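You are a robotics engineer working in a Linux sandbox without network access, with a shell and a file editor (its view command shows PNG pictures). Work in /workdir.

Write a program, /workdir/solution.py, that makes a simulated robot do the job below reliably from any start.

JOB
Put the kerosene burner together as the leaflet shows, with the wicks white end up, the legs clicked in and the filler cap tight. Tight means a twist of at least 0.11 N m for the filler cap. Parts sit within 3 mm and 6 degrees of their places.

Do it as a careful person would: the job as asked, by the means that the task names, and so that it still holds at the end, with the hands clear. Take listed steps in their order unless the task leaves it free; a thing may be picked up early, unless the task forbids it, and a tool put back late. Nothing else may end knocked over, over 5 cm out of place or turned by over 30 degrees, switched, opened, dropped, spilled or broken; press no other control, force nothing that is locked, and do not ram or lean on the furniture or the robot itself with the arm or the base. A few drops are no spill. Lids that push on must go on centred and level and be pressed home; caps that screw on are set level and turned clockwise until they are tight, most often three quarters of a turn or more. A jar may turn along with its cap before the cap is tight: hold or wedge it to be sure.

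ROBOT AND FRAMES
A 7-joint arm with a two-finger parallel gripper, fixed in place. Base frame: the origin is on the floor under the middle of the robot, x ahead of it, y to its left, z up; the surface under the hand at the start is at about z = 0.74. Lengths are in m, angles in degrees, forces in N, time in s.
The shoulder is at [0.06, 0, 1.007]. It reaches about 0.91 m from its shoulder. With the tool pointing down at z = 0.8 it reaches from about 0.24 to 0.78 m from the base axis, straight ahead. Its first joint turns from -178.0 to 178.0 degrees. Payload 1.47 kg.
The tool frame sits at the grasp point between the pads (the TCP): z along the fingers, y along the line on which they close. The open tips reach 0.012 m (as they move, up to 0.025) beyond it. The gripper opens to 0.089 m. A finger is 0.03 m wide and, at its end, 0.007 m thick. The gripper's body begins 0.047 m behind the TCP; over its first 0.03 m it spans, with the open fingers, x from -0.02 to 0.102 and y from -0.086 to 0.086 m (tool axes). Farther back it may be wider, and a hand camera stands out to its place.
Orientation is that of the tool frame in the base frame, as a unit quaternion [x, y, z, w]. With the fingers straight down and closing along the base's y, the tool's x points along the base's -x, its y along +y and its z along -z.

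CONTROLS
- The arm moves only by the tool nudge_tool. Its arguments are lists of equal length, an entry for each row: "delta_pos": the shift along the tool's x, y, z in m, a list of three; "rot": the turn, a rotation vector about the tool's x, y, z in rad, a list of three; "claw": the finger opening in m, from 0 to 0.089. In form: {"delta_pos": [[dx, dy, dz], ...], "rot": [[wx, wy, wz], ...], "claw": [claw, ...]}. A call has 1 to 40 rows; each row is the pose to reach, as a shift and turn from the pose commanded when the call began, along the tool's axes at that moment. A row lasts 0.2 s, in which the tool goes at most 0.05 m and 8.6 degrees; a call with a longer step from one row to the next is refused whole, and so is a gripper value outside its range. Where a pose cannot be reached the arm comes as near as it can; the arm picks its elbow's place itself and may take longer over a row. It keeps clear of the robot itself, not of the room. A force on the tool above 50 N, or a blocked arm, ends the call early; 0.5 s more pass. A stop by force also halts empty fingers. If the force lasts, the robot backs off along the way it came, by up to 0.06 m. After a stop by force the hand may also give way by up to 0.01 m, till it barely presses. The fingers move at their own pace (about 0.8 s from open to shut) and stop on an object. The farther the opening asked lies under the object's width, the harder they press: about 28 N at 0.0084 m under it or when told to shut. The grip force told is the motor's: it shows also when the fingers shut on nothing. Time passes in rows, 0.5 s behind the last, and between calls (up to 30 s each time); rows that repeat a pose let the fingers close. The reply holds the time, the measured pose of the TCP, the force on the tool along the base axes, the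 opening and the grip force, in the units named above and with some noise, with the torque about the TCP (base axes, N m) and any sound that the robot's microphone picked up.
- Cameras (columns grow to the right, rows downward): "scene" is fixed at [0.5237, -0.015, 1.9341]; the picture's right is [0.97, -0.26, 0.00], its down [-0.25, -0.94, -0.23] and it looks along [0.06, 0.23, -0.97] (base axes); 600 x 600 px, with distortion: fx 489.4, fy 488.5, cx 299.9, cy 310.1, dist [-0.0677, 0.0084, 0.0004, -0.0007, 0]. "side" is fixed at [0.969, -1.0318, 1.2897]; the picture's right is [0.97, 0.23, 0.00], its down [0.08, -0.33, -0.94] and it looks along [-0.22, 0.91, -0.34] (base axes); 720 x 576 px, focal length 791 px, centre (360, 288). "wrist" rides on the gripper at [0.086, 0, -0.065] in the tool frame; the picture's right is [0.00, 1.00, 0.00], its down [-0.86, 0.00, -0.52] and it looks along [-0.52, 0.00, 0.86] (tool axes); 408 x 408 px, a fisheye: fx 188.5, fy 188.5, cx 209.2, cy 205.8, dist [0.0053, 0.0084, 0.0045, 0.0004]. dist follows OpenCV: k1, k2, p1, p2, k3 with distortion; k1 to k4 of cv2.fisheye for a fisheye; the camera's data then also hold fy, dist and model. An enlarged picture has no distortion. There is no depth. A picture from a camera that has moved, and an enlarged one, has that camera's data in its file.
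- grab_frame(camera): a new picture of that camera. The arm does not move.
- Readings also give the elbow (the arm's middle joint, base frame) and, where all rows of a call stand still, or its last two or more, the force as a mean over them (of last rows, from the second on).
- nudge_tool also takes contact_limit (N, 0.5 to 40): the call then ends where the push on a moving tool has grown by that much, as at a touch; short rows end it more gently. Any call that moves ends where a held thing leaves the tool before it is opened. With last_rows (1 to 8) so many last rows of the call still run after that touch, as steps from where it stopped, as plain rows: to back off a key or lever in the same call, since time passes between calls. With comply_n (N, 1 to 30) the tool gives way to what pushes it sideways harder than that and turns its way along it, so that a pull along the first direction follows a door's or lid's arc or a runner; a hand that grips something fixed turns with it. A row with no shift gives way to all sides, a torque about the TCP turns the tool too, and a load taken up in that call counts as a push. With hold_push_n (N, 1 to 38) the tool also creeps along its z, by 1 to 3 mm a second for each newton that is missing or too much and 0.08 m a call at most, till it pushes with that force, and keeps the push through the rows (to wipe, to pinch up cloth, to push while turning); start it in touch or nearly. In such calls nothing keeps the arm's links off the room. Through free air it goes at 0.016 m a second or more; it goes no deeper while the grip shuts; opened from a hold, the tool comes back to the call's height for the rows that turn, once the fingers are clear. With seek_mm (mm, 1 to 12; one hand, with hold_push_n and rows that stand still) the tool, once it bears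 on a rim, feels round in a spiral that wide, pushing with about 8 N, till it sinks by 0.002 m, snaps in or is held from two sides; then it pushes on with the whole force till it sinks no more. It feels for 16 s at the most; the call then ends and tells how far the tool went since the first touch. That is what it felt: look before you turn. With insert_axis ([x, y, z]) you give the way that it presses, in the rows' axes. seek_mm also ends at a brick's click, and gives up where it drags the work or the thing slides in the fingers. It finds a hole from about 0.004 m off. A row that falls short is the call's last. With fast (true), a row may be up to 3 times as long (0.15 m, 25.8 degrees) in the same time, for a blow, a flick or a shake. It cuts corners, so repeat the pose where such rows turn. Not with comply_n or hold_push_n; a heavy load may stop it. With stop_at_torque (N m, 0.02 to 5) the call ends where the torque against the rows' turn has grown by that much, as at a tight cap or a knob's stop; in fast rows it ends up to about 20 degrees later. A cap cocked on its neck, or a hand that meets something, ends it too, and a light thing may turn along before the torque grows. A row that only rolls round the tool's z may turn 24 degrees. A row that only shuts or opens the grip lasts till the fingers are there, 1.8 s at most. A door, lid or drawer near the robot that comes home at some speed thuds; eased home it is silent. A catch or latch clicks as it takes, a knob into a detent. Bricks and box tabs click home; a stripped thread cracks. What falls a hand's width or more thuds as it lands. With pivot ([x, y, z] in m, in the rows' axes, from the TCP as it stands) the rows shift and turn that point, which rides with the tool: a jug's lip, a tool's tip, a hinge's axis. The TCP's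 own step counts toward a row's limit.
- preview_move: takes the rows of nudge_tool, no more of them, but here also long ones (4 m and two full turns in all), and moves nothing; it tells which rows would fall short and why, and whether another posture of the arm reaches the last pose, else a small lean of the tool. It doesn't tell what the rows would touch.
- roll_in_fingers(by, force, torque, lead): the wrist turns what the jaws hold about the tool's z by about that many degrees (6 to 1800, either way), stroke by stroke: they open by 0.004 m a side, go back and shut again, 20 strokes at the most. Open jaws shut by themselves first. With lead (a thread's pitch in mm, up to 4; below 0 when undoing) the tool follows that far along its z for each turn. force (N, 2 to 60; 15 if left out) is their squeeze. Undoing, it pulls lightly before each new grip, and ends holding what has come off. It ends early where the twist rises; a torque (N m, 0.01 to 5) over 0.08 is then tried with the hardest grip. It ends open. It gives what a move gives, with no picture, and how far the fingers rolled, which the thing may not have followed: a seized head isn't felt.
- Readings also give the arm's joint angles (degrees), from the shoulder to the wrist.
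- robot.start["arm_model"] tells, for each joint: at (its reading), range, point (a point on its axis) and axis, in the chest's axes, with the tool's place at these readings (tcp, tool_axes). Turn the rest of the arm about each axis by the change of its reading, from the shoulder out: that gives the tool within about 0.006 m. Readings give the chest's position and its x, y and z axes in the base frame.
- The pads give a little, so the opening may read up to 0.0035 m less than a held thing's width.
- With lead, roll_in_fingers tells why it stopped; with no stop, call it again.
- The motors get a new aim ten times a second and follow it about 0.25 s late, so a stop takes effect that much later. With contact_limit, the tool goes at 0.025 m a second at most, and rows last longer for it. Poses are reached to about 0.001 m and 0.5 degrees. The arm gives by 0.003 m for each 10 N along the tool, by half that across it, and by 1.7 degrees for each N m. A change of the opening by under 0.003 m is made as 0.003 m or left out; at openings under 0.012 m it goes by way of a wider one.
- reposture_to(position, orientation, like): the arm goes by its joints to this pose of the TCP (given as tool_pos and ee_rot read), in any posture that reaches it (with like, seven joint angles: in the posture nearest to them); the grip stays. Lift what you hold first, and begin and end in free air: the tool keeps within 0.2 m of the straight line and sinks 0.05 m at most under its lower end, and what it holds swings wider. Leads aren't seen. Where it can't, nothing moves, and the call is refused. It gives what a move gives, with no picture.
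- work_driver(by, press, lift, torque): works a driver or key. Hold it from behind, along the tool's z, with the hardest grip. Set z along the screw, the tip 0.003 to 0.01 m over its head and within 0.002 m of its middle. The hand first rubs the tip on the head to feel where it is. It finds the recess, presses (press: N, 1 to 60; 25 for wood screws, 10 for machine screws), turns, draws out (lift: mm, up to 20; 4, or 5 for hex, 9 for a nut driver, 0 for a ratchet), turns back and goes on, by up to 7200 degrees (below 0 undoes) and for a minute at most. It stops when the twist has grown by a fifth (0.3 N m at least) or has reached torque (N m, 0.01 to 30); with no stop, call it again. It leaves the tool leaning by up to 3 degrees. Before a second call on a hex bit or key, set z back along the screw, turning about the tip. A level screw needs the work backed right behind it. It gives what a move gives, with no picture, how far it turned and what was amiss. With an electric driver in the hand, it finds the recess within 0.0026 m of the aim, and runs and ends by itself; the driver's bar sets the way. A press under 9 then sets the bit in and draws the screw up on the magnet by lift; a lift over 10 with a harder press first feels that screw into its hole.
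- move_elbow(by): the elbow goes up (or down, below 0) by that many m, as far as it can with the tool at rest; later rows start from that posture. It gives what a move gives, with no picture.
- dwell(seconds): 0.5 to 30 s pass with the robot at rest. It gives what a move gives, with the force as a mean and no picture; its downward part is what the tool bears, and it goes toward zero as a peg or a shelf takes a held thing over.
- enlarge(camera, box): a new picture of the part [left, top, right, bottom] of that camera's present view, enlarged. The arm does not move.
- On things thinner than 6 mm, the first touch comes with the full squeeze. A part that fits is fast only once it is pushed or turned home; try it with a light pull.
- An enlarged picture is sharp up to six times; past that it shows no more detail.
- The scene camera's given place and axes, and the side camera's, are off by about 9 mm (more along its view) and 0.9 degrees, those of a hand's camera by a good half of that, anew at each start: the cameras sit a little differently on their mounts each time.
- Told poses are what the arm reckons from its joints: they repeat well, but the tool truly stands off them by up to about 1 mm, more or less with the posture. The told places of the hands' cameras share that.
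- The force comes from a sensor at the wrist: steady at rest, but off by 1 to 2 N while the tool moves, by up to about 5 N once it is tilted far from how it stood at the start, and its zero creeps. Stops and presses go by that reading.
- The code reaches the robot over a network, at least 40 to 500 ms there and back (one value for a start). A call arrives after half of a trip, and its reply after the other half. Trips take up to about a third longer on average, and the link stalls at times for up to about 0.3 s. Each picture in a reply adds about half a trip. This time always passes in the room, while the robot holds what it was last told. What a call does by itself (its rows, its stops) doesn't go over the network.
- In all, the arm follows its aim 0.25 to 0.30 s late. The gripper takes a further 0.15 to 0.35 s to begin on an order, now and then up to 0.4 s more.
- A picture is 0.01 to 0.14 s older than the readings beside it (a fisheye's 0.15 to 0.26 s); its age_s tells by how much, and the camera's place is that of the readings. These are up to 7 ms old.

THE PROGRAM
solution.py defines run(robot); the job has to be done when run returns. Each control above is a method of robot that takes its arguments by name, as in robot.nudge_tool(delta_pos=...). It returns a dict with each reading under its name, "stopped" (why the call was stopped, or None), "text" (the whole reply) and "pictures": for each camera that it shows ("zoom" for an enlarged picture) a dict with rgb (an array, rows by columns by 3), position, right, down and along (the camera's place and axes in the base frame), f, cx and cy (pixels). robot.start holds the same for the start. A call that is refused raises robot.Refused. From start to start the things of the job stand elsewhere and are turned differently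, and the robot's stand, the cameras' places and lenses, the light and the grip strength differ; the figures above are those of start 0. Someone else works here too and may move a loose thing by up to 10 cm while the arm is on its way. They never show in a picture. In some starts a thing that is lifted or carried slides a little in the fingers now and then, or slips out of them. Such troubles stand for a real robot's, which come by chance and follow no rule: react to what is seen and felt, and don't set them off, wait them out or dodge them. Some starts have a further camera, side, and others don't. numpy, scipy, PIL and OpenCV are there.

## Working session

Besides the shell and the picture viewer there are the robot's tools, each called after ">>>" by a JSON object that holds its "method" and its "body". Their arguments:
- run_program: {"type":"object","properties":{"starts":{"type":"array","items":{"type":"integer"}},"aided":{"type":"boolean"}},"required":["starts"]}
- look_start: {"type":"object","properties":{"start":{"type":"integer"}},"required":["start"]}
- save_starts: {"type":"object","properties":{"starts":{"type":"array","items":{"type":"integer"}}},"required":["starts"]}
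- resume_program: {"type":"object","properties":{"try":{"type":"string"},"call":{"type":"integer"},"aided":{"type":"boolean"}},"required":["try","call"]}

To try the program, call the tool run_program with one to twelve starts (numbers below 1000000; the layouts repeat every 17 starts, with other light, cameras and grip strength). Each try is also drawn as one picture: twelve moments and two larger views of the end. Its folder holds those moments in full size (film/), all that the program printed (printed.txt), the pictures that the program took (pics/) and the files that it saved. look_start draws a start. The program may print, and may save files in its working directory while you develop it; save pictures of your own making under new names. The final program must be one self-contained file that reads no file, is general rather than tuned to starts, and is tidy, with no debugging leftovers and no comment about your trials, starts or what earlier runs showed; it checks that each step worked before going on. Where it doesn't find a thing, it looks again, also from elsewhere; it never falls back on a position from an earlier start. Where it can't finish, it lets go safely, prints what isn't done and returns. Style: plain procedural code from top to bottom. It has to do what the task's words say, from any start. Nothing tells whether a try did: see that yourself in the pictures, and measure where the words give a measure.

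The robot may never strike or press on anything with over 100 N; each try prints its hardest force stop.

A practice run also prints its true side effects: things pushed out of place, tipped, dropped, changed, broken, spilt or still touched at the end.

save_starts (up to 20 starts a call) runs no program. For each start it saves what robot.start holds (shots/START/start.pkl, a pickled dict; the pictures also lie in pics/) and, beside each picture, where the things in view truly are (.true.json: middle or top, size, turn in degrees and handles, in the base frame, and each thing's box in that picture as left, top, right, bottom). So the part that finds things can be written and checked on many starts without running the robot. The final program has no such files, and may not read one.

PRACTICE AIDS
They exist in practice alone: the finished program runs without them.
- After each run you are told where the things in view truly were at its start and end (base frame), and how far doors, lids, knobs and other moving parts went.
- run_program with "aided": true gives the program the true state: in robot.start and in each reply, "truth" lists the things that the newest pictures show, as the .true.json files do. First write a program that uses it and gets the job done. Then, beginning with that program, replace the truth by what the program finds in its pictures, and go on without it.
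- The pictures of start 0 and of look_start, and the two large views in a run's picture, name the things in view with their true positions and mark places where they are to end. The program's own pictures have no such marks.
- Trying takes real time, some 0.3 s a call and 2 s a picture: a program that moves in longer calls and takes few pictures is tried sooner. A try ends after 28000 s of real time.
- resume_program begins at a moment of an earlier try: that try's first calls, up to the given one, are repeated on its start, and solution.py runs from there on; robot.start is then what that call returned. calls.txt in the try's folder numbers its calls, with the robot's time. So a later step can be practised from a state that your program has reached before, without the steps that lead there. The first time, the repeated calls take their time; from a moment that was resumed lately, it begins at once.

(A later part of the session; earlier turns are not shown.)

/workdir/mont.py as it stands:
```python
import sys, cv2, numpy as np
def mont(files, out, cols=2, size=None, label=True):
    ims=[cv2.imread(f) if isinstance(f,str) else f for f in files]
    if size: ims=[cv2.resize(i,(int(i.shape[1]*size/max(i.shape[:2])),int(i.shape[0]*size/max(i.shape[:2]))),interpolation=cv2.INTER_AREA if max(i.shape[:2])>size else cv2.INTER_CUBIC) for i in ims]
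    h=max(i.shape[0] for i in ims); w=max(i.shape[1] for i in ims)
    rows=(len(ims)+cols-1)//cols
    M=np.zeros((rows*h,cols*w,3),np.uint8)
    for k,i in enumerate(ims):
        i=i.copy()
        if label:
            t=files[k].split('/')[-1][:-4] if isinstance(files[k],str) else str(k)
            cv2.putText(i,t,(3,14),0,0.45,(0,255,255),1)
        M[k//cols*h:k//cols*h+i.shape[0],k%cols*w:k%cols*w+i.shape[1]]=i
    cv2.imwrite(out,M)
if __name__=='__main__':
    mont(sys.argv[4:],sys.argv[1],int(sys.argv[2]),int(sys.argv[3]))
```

View /workdir/v/a.png

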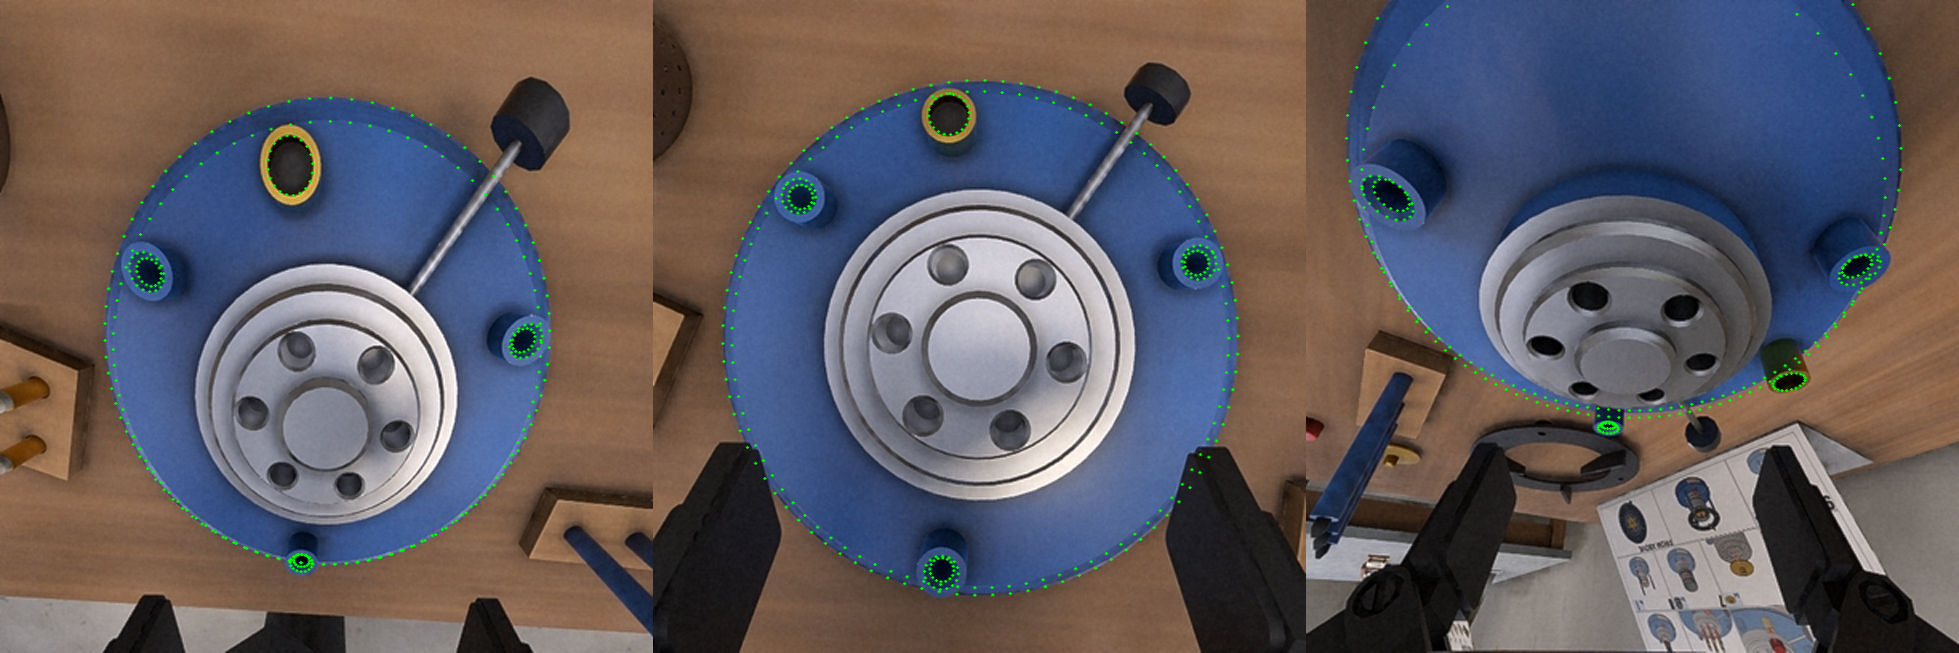

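```bash
cd /workdir && ls -la && cat lib0.py && cat geo.py
```

```text
total 96
drwxr-xr-x  7 agent agent 4096 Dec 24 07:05 .
drwxr-xr-x 22 root  root  4096 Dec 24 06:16 ..
-rw-r--r--  1 agent agent 1134 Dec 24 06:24 e1.py
-rw-r--r--  1 agent agent 1654 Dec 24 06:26 e2.py
-rw-r--r--  1 agent agent 5436 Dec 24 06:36 e3.py
-rw-r--r--  1 agent agent 1018 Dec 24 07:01 e4.py
-rw-r--r--  1 agent agent 2380 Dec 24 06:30 g1.py
-rw-r--r--  1 agent agent 1585 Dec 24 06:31 g2.py
-rw-r--r--  1 agent agent  731 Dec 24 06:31 g3.py
-rw-r--r--  1 agent agent 3405 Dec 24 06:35 g4.py
-rw-r--r--  1 agent agent 1554 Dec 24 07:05 g5.py
-rw-r--r--  1 agent agent 2757 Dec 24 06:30 geo.py
-rw-r--r--  1 agent agent 2627 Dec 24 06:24 lib0.py
-rw-r--r--  1 agent agent  889 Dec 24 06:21 mont.py
drwxr-xr-x  2 agent agent 4096 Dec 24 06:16 pics
drwxr-xr-x  7 agent agent 4096 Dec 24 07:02 runs
drwxr-xr-x 19 agent agent 4096 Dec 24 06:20 shots
-rw-r--r--  1 agent agent 3645 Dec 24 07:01 solution.py
drwxr-xr-x  3 agent agent 4096 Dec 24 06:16 start0
drwxr-xr-x  2 agent agent 4096 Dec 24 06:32 v
-rw-r--r--  1 agent agent  728 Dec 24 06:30 x1.pkl
-rw-r--r--  1 agent agent  972 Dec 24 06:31 x2.pkl
import pickle, time
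import numpy as np, cv2
from scipy.spatial.transform import Rotation as Rot
S={}
LOG=[]
def note(r,tag=''):
    if 'tool_pos' in r:
        S['p']=np.array(r['tool_pos']);S['R']=Rot.from_quat(r['ee_rot']).as_matrix();S['q']=np.array(r['joint angles']);S['r']=r
    return r
def brief(r):
    return f"t{r['time_s']} p{r['tool_pos']} q{r['ee_rot']} F{r['wrist_force']} T{r['torque']} gap{r['finger_gap']} gf{r['finger_force']} j{r['joint angles']} stop={r['stopped']}"
def ori(psi,tilt=0):
    c,s=np.cos(np.radians(psi)),np.sin(np.radians(psi))
    return np.array([[c,s,0],[s,-c,0],[0,0,-1.]])@Rot.from_rotvec([0,np.radians(tilt),0]).as_matrix()
def rows(p,R,step=0.04,turn=8.):
    d=S['R'].T@(np.array(p)-S['p']);w=Rot.from_matrix(S['R'].T@R).as_rotvec()
    n=int(max(1,np.ceil(np.linalg.norm(d)/step),np.ceil(np.degrees(np.linalg.norm(w))/turn)))
    return [(d*(k+1)/n).tolist() for k in range(n)],[(w*(k+1)/n).tolist() for k in range(n)]
def move(p,R=None,claw=None,step=0.04,hold=1,**kw):
    if R is None:R=S['R']
    if claw is not None:S['claw']=claw
    d,w=rows(p,R,step);d+=d[-1:]*hold;w+=w[-1:]*hold
    return note(S['robot'].nudge_tool(delta_pos=d,rot=w,claw=[S['claw']]*len(d),**kw))
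def grip(c,n=2):
    S['claw']=c
    return note(S['robot'].nudge_tool(delta_pos=[[0,0,0]]*n,rot=[[0,0,0]]*n,claw=[c]*n))
def az(p): return np.degrees(np.arctan2(p[1],p[0]-.06))
def jump(p,R):
    a=az(p);psi=np.degrees(np.arctan2(R[1,0],R[0,0]))
    return note(S['robot'].reposture_to(position=list(map(float,p)),orientation=Rot.from_matrix(R).as_quat().tolist(),like=[a,20,0,80,0,80,float((a-psi+180)%360-180)]))
def fish(P):
    c=S['robot'].start['pictures']['wrist']
    v=S['R'].T@(np.array(P)-S['p'])-[.086,0,-.065]
    v=np.array([[0,1,0],[-.856,0,-.517],[-.517,0,.856]])@v
    th=np.arctan2(np.hypot(*v[:2]),v[2]);k=c['dist']
    td=th*(1+k[0]*th**2+k[1]*th**4+k[2]*th**6+k[3]*th**8)
    return np.array([c['cx'],c['cy']])+c['f']*td*v[:2]/max(1e-9,np.hypot(*v[:2])),np.linalg.norm(v)
def zoom(P,rad,tag=''):
    u,d=fish(P);h=max(34,188.5*np.arctan(rad/d))
    u=np.clip(u,h,408-h)
    r=S['robot'].enlarge(camera='wrist',box=[int(u[0]-h),int(u[1]-h),int(u[0]+h),int(u[1]+h)])
    LOG.append(dict(tag=tag,pic=r['pictures']['zoom'],p=S['p'],R=S['R'],q=S['q'],gap=S['r']['finger_gap']))
    return r
def begin(robot):
    S['robot']=robot;S['claw']=min(.089,robot.start['finger_gap']) if robot.start['finger_force']<1 else 0.;note(robot.start)
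    T={}
    for t in robot.start.get('truth',[]):T.setdefault(t['name'],[]).append(t)
    return T
def end():
    pickle.dump(LOG,open('log.pkl','wb'))
import pickle,cv2,numpy as np
from scipy.spatial.transform import Rotation as Rot
from scipy.optimize import least_squares
from scipy.ndimage import map_coordinates
from mont import mont
def mk(l):
    c=l['pic'];A=np.array([c['right'],c['down'],c['along']]).T;A=Rot.from_matrix(A).as_matrix()
    return dict(p=np.array(c['position']),A=A,f=c['f'],c=np.array([c['cx'],c['cy']]),rgb=c['rgb'],im=cv2.GaussianBlur(c['rgb'].astype(np.float32),(0,0),.7))
def cam(v,e): return v['p']+v['A']@e[:3], v['A']@Rot.from_rotvec(e[3:6]).as_matrix()
def proj(v,e,P):
    p,A=cam(v,e);X=(P-p)@A
    return X[...,:2]/X[...,2:]*v['f']+v['c']-.5
def circ(c,r,n,a0=0,a1=360):
    a=np.radians(np.linspace(a0,a1,n,endpoint=False));N=np.c_[np.cos(a),np.sin(a),0*a]
    return np.array(c)+r*N,np.c_[-np.sin(a),np.cos(a),0*a],N
def search(v,u,n,w,sig=None):
    s=np.arange(-w-1,w+1.01,.5);t=np.c_[-n[:,1],n[:,0]]
    pr=0
    for k in(-1.5,0,1.5):
        X=u[:,None]+n[:,None]*s[None,:,None]+t[:,None]*k
        pr=pr+cv2.remap(v['im'],X[...,0].astype(np.float32),X[...,1].astype(np.float32),cv2.INTER_CUBIC,borderMode=cv2.BORDER_REPLICATE)/3
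    g=np.linalg.norm(pr[:,2:]-pr[:,:-2],axis=2);s=s[1:-1]
    pk=(g[:,1:-1]>=g[:,2:])&(g[:,1:-1]>g[:,:-2])
    sc=np.minimum(g[:,1:-1],25)*pk*np.exp(-.5*(s[1:-1]/(sig or w*.6))**2)
    k=sc.argmax(1)+1;i=np.arange(len(u))
    a,b,c=g[i,k-1],g[i,k],g[i,k+1]
    d=s[k]+.25*(a-c)/np.minimum(a-2*b+c,-1e-6)
    ok=(sc.max(1)>0)&(b>3.5)&(u.min(1)>4)&(u.max(1)<v['im'].shape[0]-5)
    return d,ok
def fit(model,x,free,views,cal,ws,verbose=True):
    # model(x,view)->P,T ; cal(x,view)->e
    for w in ws:
        obs=[]
        for v in views:
            P,T,vis=model(x,v);e=cal(x,v);u=proj(v,e,P);t=proj(v,e,P+T*1e-4)-u;t/=np.linalg.norm(t,axis=1)[:,None];n=np.c_[t[:,1],-t[:,0]]
            d,ok=search(v,u,n,w);ok&=vis
            obs.append((v,ok,(u+n*d[:,None])[ok],n[ok]))
        x0=np.array([x[k] for k in free])
        def res(z):
            y=dict(x);y.update(zip(free,z))
            return np.concatenate([((proj(v,cal(y,v),model(y,v)[0][ok])-q)*n).sum(1) for v,ok,q,n in obs]+[(z-x0)*30])
        o=least_squares(res,x0,loss='cauchy',f_scale=max(.4,w/5),x_scale=1e-3,max_nfev=8)
        x.update(zip(free,o.x))
        if verbose:print(w,len(o.fun),np.median(abs(o.fun)).round(3))
    return x
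def draw(model,x,views,cal,out,cols=2,k=2):
    ims=[]
    for v in views:
        im=cv2.resize(cv2.cvtColor(v['rgb'],cv2.COLOR_RGB2BGR),None,fx=k,fy=k,interpolation=cv2.INTER_CUBIC)
        P,T,vis=model(x,v)
        for u in (proj(v,cal(x,v),P[vis])+.5)*k-.5:
            if np.abs(u).max()<5000:cv2.circle(im,(int(u[0]*16),int(u[1]*16)),14,(0,255,0),-1,cv2.LINE_AA,4)
        ims.append(im)
    mont(ims,out,cols,None,False)
```

```bash
cd /workdir && cat e4.py && cat g5.py | head -150 && ls shots/0 shots/0/pics && cat shots/0/pics/*scene*.true.json | head -80
```

```text
def run(robot):
    T=begin(robot);np.set_printoptions(suppress=True,linewidth=200)
    P=np.array([.55,.25,.93]);R=ori(az(P));jump(P,R)
    cmd=[P.copy()]
    def rep(tag,r): print(tag,r['time_s'],((S['p']-cmd[0])*1e3).round(1),np.degrees(Rot.from_matrix(R.T@S['R']).as_rotvec()).round(2),r['joint angles'])
    rep('jump',S['r'])
    def go(d,n=1,hold=0,**kw):
        d=np.array(d)*1e-3;cmd[0]=cmd[0]+d;dd=R.T@d
        D=[(dd*(k+1)/n).tolist() for k in range(n)];D+=D[-1:]*hold
        rep(f'{d*1e3} n{n} h{hold} {kw}',note(robot.nudge_tool(delta_pos=D,rot=[[0,0,0]]*len(D),claw=[.089]*len(D),**kw)))
    go([0,0,0]);go([0,0,0],3);rep('dwell',note(robot.dwell(seconds=2)))
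    for k in range(3):go([0,0,20],2);go([0,0,-20],2)
    for k in range(6):go([0,0,-1])
    for k in range(8):go([.3,0,0])
    for k in range(5):go([-.3,0,0])
    for k in range(5):go([0,.3,0])
    for k in range(3):go([0,0,20],2);go([0,0,-20],10,contact_limit=5)
    for k in range(2):go([0,0,20],2);go([0,0,-20],10,comply_n=1.5)
    end()
from geo import *
import json
def tri(obs):
    A=np.zeros((3,3));b=np.zeros(3)
    for f,u in obs:
        c={k:np.array(v) for k,v in json.load(open(f'runs/002_start0/pics/{f}_zoom.json')).items()};d=c['along']+c['right']*(u[0]-c['cx'])/c['f']+c['down']*(u[1]-c['cy'])/c['f'];d/=np.linalg.norm(d)
        M=np.eye(3)-np.outer(d,d);A+=M;b+=M@c['position']
    return np.linalg.solve(A,b)
TL,TR,BR=[tri([('002',a),('001',b)]) for a,b in[((76,80),(206,26)),((584,291),(666,121)),((382,551),(474,542))]]
print(TL,TR,BR,np.linalg.norm(TL-TR),np.linalg.norm(TR-BR),TR-BR)
L7=pickle.load(open('runs/004_start7/log.pkl','rb'));V=[mk(l) for l in L7[:12:2]]
X=pickle.load(open('x2.pkl','rb'));e=np.array([X[f'e7{k}'] for k in range(6)]);cal=lambda x,v:e
src=open('g4.py').read();exec(src[src.index('def side'):src.index('ims=[]')])
C=np.array([X['x7'],X['y7']])
def pol(r,a):a=np.radians(a)+X['a7'];return C+r*np.array([np.cos(a),np.sin(a)])
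def m(x,v):
    return cat([ci(v,C,x['z1'],x['r1'],90),ci(v,C,x['z2'],x['r2'],90),ci(v,C,.0+x['z0'],x['r0'],90,'near'),ci(v,pol(.095,-73),.818,x['n'],20)]+[ci(v,pol(.097,90+120*k),x[z],x[r],16) for k in range(3) for z,r in[('zs','s1'),('zb','s2')]])
x=dict(z1=.79,r1=.12,z2=.797,r2=.112,z0=.743,r0=.12,n=.0087,zs=.815,s1=.007,zb=.813,s2=.0053)
x=fit(m,x,list(x),V,cal,[5,4,3,2,2],False);print({k:round(float(v),4) for k,v in x.items()})
draw(m,x,[V[0],V[1],V[5]],cal,'v/a.png',3,1.6)
for l in L7[:6]:c=l['pic'];print(c['f'],c['cx'],c['cy'],(l['R'].T@mk(l)['A'])[:,2].round(4),(l['R'].T@(c['position']-l['p'])).round(4))
shots/0:
pics
start.pkl

shots/0/pics:
000_scene.json
000_scene.png
000_scene.true.json
000_side.json
000_side.png
000_side.true.json
000_wrist.json
000_wrist.png
000_wrist.true.json
{"time_s": 0.0, "things": [{"name": "kerosene tank", "centre": [0.631, 0.272, 0.788], "size": [0.24, 0.248, 0.097], "yaw": -36.0, "tilt": 0, "foot_top_z": [0.74, 0.837], "box": [265, 253, 364, 350]}, {"name": "wick tube", "centre": [0.396, 0.474, 0.771], "size": [0.012, 0.012, 0.055], "yaw": -69.0, "tilt": 0, "foot_top_z": [0.744, 0.799], "box": [200, 247, 208, 256]}, {"name": "wick tube", "centre": [0.412, 0.435, 0.771], "size": [0.012, 0.012, 0.055], "yaw": -69.0, "tilt": 0, "foot_top_z": [0.744, 0.799], "box": [209, 259, 216, 268]}, {"name": "wick tube", "centre": [0.427, 0.396, 0.771], "size": [0.012, 0.012, 0.055], "yaw": -69.0, "tilt": 0, "foot_top_z": [0.744, 0.799], "box": [219, 272, 226, 281]}, {"name": "wick tube", "centre": [0.435, 0.49, 0.771], "size": [0.012, 0.012, 0.055], "yaw": -69.0, "tilt": 0, "foot_top_z": [0.744, 0.799], "box": [214, 237, 221, 247]}, {"name": "wick tube", "centre": [0.451, 0.45, 0.771], "size": [0.012, 0.012, 0.055], "yaw": -69.0, "tilt": 0, "foot_top_z":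 [0.744, 0.799], "box": [223, 250, 229, 259]}, {"name": "wick tube", "centre": [0.466, 0.411, 0.771], "size": [0.012, 0.012, 0.055], "yaw": -69.0, "tilt": 0, "foot_top_z": [0.744, 0.799], "box": [233, 262, 239, 272]}, {"name": "inner flame tube", "centre": [0.266, 0.532, 0.775], "size": [0.052, 0.052, 0.07], "yaw": -16.0, "tilt": 0, "foot_top_z": [0.74, 0.81], "box": [135, 230, 163, 257]}, {"name": "outer flame tube", "centre": [0.57, 0.527, 0.778], "size": [0.097, 0.097, 0.076], "yaw": -126.0, "tilt": 0, "foot_top_z": [0.74, 0.816], "box": [245, 193, 282, 238]}, {"name": "burner jacket", "centre": [0.337, 0.655, 0.788], "size": [0.122, 0.122, 0.096], "yaw": 169.0, "tilt": 0, "foot_top_z": [0.74, 0.836], "box": [137, 163, 192, 222]}, {"name": "flame spreader", "centre": [0.848, -0.158, 0.752], "size": [0.062, 0.062, 0.024], "yaw": 173.0, "tilt": 0, "foot_top_z": [0.74, 0.763], "box": [436, 436, 463, 464]}, {"name": "pot ring", "centre": [0.884, 0.083, 0.756], "size": [0.222, 0.224, 0.032], "yaw": -57.0, "tilt": 0, "foot_top_z": [0.74, 0.772], "box": [387, 305, 478, 395]}, {"name": "burner leg", "centre": [0.666, 0.018, 0.813], "size": [0.015, 0.015, 0.135], "yaw": -39.0, "tilt": 0, "foot_top_z": [0.746, 0.881], "box": [353, 392, 364, 401]}, {"name": "burner leg", "centre": [0.705, -0.014, 0.813], "size": [0.015, 0.015, 0.135], "yaw": -39.0, "tilt": 0, "foot_top_z": [0.746, 0.881], "box": [372, 401, 386, 410]}, {"name": "burner leg", "centre": [0.744, -0.045, 0.813], "size": [0.015, 0.015, 0.135], "yaw": -39.0, "tilt": 0, "foot_top_z": [0.746, 0.881], "box": [392, 410, 408, 419]}, {"name": "filler cap", "centre": [0.555, 0.091, 0.748], "size": [0.032, 0.03, 0.016], "yaw": -95.0, "tilt": 0, "foot_top_z": [0.74, 0.756], "box": [296, 375, 309, 388]}]}
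```

View /workdir/start0/pics/000_scene.png

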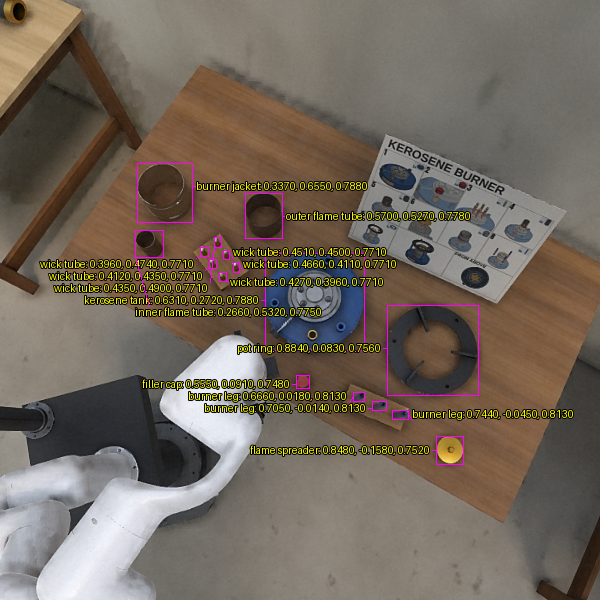

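View /workdir/start0/pics/000_side.png

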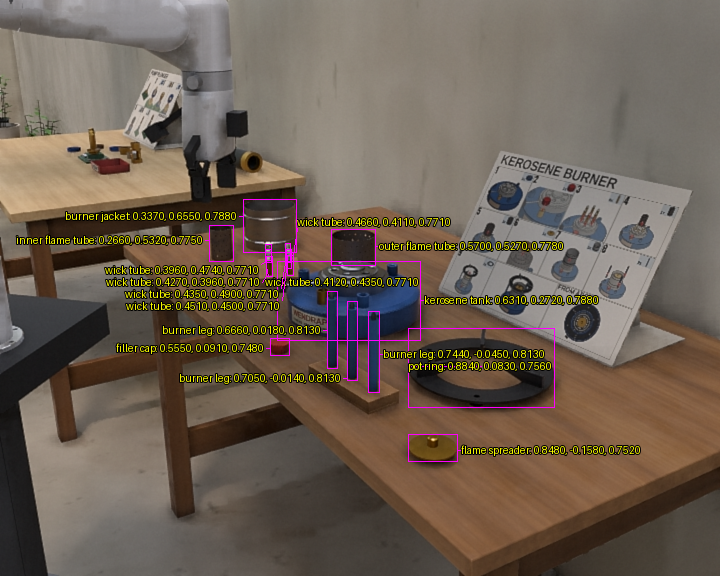

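```bash
cd /workdir && python3 mont.py v/a.png 3 600 shots/{0,1,2,3,4,5,6,7,8}/pics/000_scene.png && python3 mont.py v/b.png 3 600 shots/{9,10,11,12,13,14,15,16}/pics/000_scene.png && cat mont.py && cat e3.py
```

```text
import sys, cv2, numpy as np
def mont(files, out, cols=2, size=None, label=True):
    ims=[cv2.imread(f) if isinstance(f,str) else f for f in files]
    if size: ims=[cv2.resize(i,(int(i.shape[1]*size/max(i.shape[:2])),int(i.shape[0]*size/max(i.shape[:2]))),interpolation=cv2.INTER_AREA if max(i.shape[:2])>size else cv2.INTER_CUBIC) for i in ims]
    h=max(i.shape[0] for i in ims); w=max(i.shape[1] for i in ims)
    rows=(len(ims)+cols-1)//cols
    M=np.zeros((rows*h,cols*w,3),np.uint8)
    for k,i in enumerate(ims):
        i=i.copy()
        if label:
            t=files[k].split('/')[-1][:-4] if isinstance(files[k],str) else str(k)
            cv2.putText(i,t,(3,14),0,0.45,(0,255,255),1)
        M[k//cols*h:k//cols*h+i.shape[0],k%cols*w:k%cols*w+i.shape[1]]=i
    cv2.imwrite(out,M)
if __name__=='__main__':
    mont(sys.argv[4:],sys.argv[1],int(sys.argv[2]),int(sys.argv[3]))
def ext(g): return .012+np.sqrt(.055**2-(g/2-.009)**2)-.042
def say(tag,r):
    extra=[l for l in r['text'].split('\n') if not l.startswith(('time_s','tool_pos','ee_rot','wrist_force','torque:','finger_','joint','elbow','chest'))]
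    print(tag,f"t{r['time_s']} p{r['tool_pos']} F{r['wrist_force']} T{r['torque']} gap{r['finger_gap']} gf{r['finger_force']} stop={r['stopped']}",extra);return r
def fine(p,R,n=2):
    for k in range(n+1):
        move(p,R,hold=1)
        e=(S['p']-p)*1e3;w=np.degrees(Rot.from_matrix(R.T@S['R']).as_rotvec())
        print('   err',e.round(2),w.round(2),end='')
        if abs(e).max()<.25 and abs(w).max()<.15:break
    print()
def travel(p,R,z):
    move([*S['p'][:2],max(z,S['p'][2])]);move([p[0],p[1],z],R);fine(np.array(p),R)
def truth(name):
    r=S['robot'].grab_frame(camera='wrist')
    print('   truth',[(t['centre'],t['yaw'],t['tilt'],t['foot_top_z']) for t in r.get('truth',[]) if t['name'] in name])
def pick(name,p,psi,w,opening,z=.95,tilt=0):
    R=ori(psi,tilt);p=np.array(p);S['claw']=opening
    travel(p+[0,0,.03],R,z);zoom(S['p']+[0,0,-.04],.05,name+' pre');say(name+' down',move(p,R,step=.005,contact_limit=5));say(name+' grip',grip(0));say(name+' dwell',S['robot'].dwell(seconds=.5))
    zoom(S['p']+[0,0,-.04],.06,name+' held0')
    say(name+' lift',move(p+[0,0,.04],R,step=.01));say(name+' dwell',S['robot'].dwell(seconds=.5))
def put(name,p,psi,depth,z=.97,limit=4,tilt=0):
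    R=ori(psi,tilt);p=np.array(p)
    travel(p+[0,0,.006],R,z);zoom(S['p']+[0,0,-.04],.06,name+' hover');print(name,'nominal touch z',p[2])
    say(name+' put',move(p-[0,0,depth],R,step=.003,contact_limit=limit));say(name+' dwell',S['robot'].dwell(seconds=.5))
def run(robot):
    T=begin(robot)
    def at(n,k=0):return np.array(T[n][k]['centre'][:2])+[.0005,-.0008]
    C=np.array([.4133,.4008]);Y=np.degrees(2.2632);a0=az(C)
    def pol(r,a):return C+r*np.array([np.cos(np.radians(a+Y)),np.sin(np.radians(a+Y))])
    def near(psi,per=180):return a0+(psi-a0+per/2)%per-per/2
    side=robot.start['pictures']['side'];h=np.degrees(np.arctan2(side['along'][1],side['along'][0]))
    P=np.array([.42,.3,.98]);jump(P,ori(a0))
    for psi,g in[(h,.089),(h,.012),(h-90,.012)]:
        move(P,ori(psi),claw=g,hold=5);X=np.array([side['right'],side['down'],side['along']])@(P+[0,0,.09]-side['position']);u=X[:2]/X[2]*side['f']+[side['cx'],side['cy']]
        hh=.16/X[2]*side['f']
        r=robot.enlarge(camera='side',box=[int(u[0]-hh*1.25),max(0,int(u[1]-hh)),int(u[0]+hh*1.25),int(u[1]+hh)]);LOG.append(dict(tag='hand',pic=r['pictures']['zoom'],p=S['p'],R=S['R']))
    pick('cap',[.5638,-.0093,.744+ext(.03)],0,.03,.05)
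    n=pol(.095,-73);put('cap',[*n,.818+.004+ext(.03)],near(Y-73),.015);zoom([*n,.82],.04,'cap on')
    say('roll',note(robot.roll_in_fingers(by=720,force=20,torque=.18,lead=3)));S['claw']=S['r']['finger_gap']
    zoom([*n,.82],.04,'cap done');truth(['filler cap','kerosene tank'])
    for k in range(6):
        w=at('wick tube',k);tip=.778
        pick('wick',[*w,tip+ext(.012)],25,.012,.024)
        put('wick',[*pol(.0345,60*k),.83+tip-.744+ext(.012)],near(Y+60*k),.035)
        say('open',grip(.022));move(S['p']+[0,0,.04],step=.01)
    truth(['wick tube','kerosene tank']);zoom([*C,.85],.07,'wicks')
    pick('inner',[.033,.5174,.792+ext(.048)],93,.048,.07)
    put('inner',[*C,.837+.052+ext(.048)],a0,.012,z=1.0);say('open',grip(.062));move(S['p']+[0,0,.04],step=.01)
    o=np.array([.3454,.6393]);b=az(o)+90;d=np.array([np.sin(np.radians(b)),-np.cos(np.radians(b))])
    pick('outer',[*(o-.0457*d),.801+ext(0)],b,.0015,.02)
    b=a0+90;d=np.array([np.sin(np.radians(b)),-np.cos(np.radians(b))])
    put('outer',[*(C-.0457*d),.830+.061+ext(0)],b,.012,z=1.02);say('open',grip(.012));move(S['p']+[0,0,.04],step=.01)
    truth(['inner flame tube','outer flame tube','kerosene tank']);zoom([*C,.88],.08,'tubes')
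    pick('spreader',[.6455,.0364,.752+ext(.014)],4,.014,.03,z=.97)
    put('spreader',[*C,.900+.012+ext(.014)],a0,.012);say('open',grip(.026));move(S['p']+[0,0,.04],step=.01)
    o=np.array([.0882,.6652]);b=az(o)+90;d=np.array([np.sin(np.radians(b)),-np.cos(np.radians(b))])
    pick('jacket',[*(o-.0582*d),.824+ext(0)],b,.0015,.02,z=.97)
    b=a0+90;d=np.array([np.sin(np.radians(b)),-np.cos(np.radians(b))])
    put('jacket',[*(C-.0582*d),.824+.084+ext(0)],b,.012,z=1.04);say('open',grip(.012));move(S['p']+[0,0,.04],step=.01)
    truth(['flame spreader','burner jacket','kerosene tank']);zoom([*C,.88],.1,'jacket')
    for k in range(3):
        w=at('burner leg',k);tip=.842
        pick('leg',[*w,tip+ext(.015)],43,.015,.03,z=1.0)
        put('leg',[*pol(.097,90+120*k),.815+tip-.746+ext(.015)],near(Y+90+120*k),.022,z=1.08,limit=30)
        say('back',move(S['p']+[0,0,.01],step=.002,contact_limit=3))
        say('open',grip(.028));move(S['p']+[0,0,.05],step=.01)
    truth(['burner leg','kerosene tank'])
    o=np.array([.714,.236]);ya=np.degrees(-.7227);b=ya+150+120
    d=np.array([np.cos(np.radians(b)),np.sin(np.radians(b))])
    pick('ring',[*(o+.06*d),.756+ext(.006)],b-180,.006,.025,z=1.0)
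    zoom([*o,.79],.13,'ring held');truth(['pot ring'])
    b=near(Y+150+180,120);d=-np.array([np.cos(np.radians(b)),np.sin(np.radians(b))])
    put('ring',[*(C+.06*d),.937+.016+ext(.006)],b,.02,z=1.02,limit=6);zoom([*C,.93],.13,'ring on');say('open',grip(.025));move(S['p']+[0,0,.05],step=.01)
    truth(['pot ring','kerosene tank']);zoom([*C,.93],.13,'end')
    end()
```

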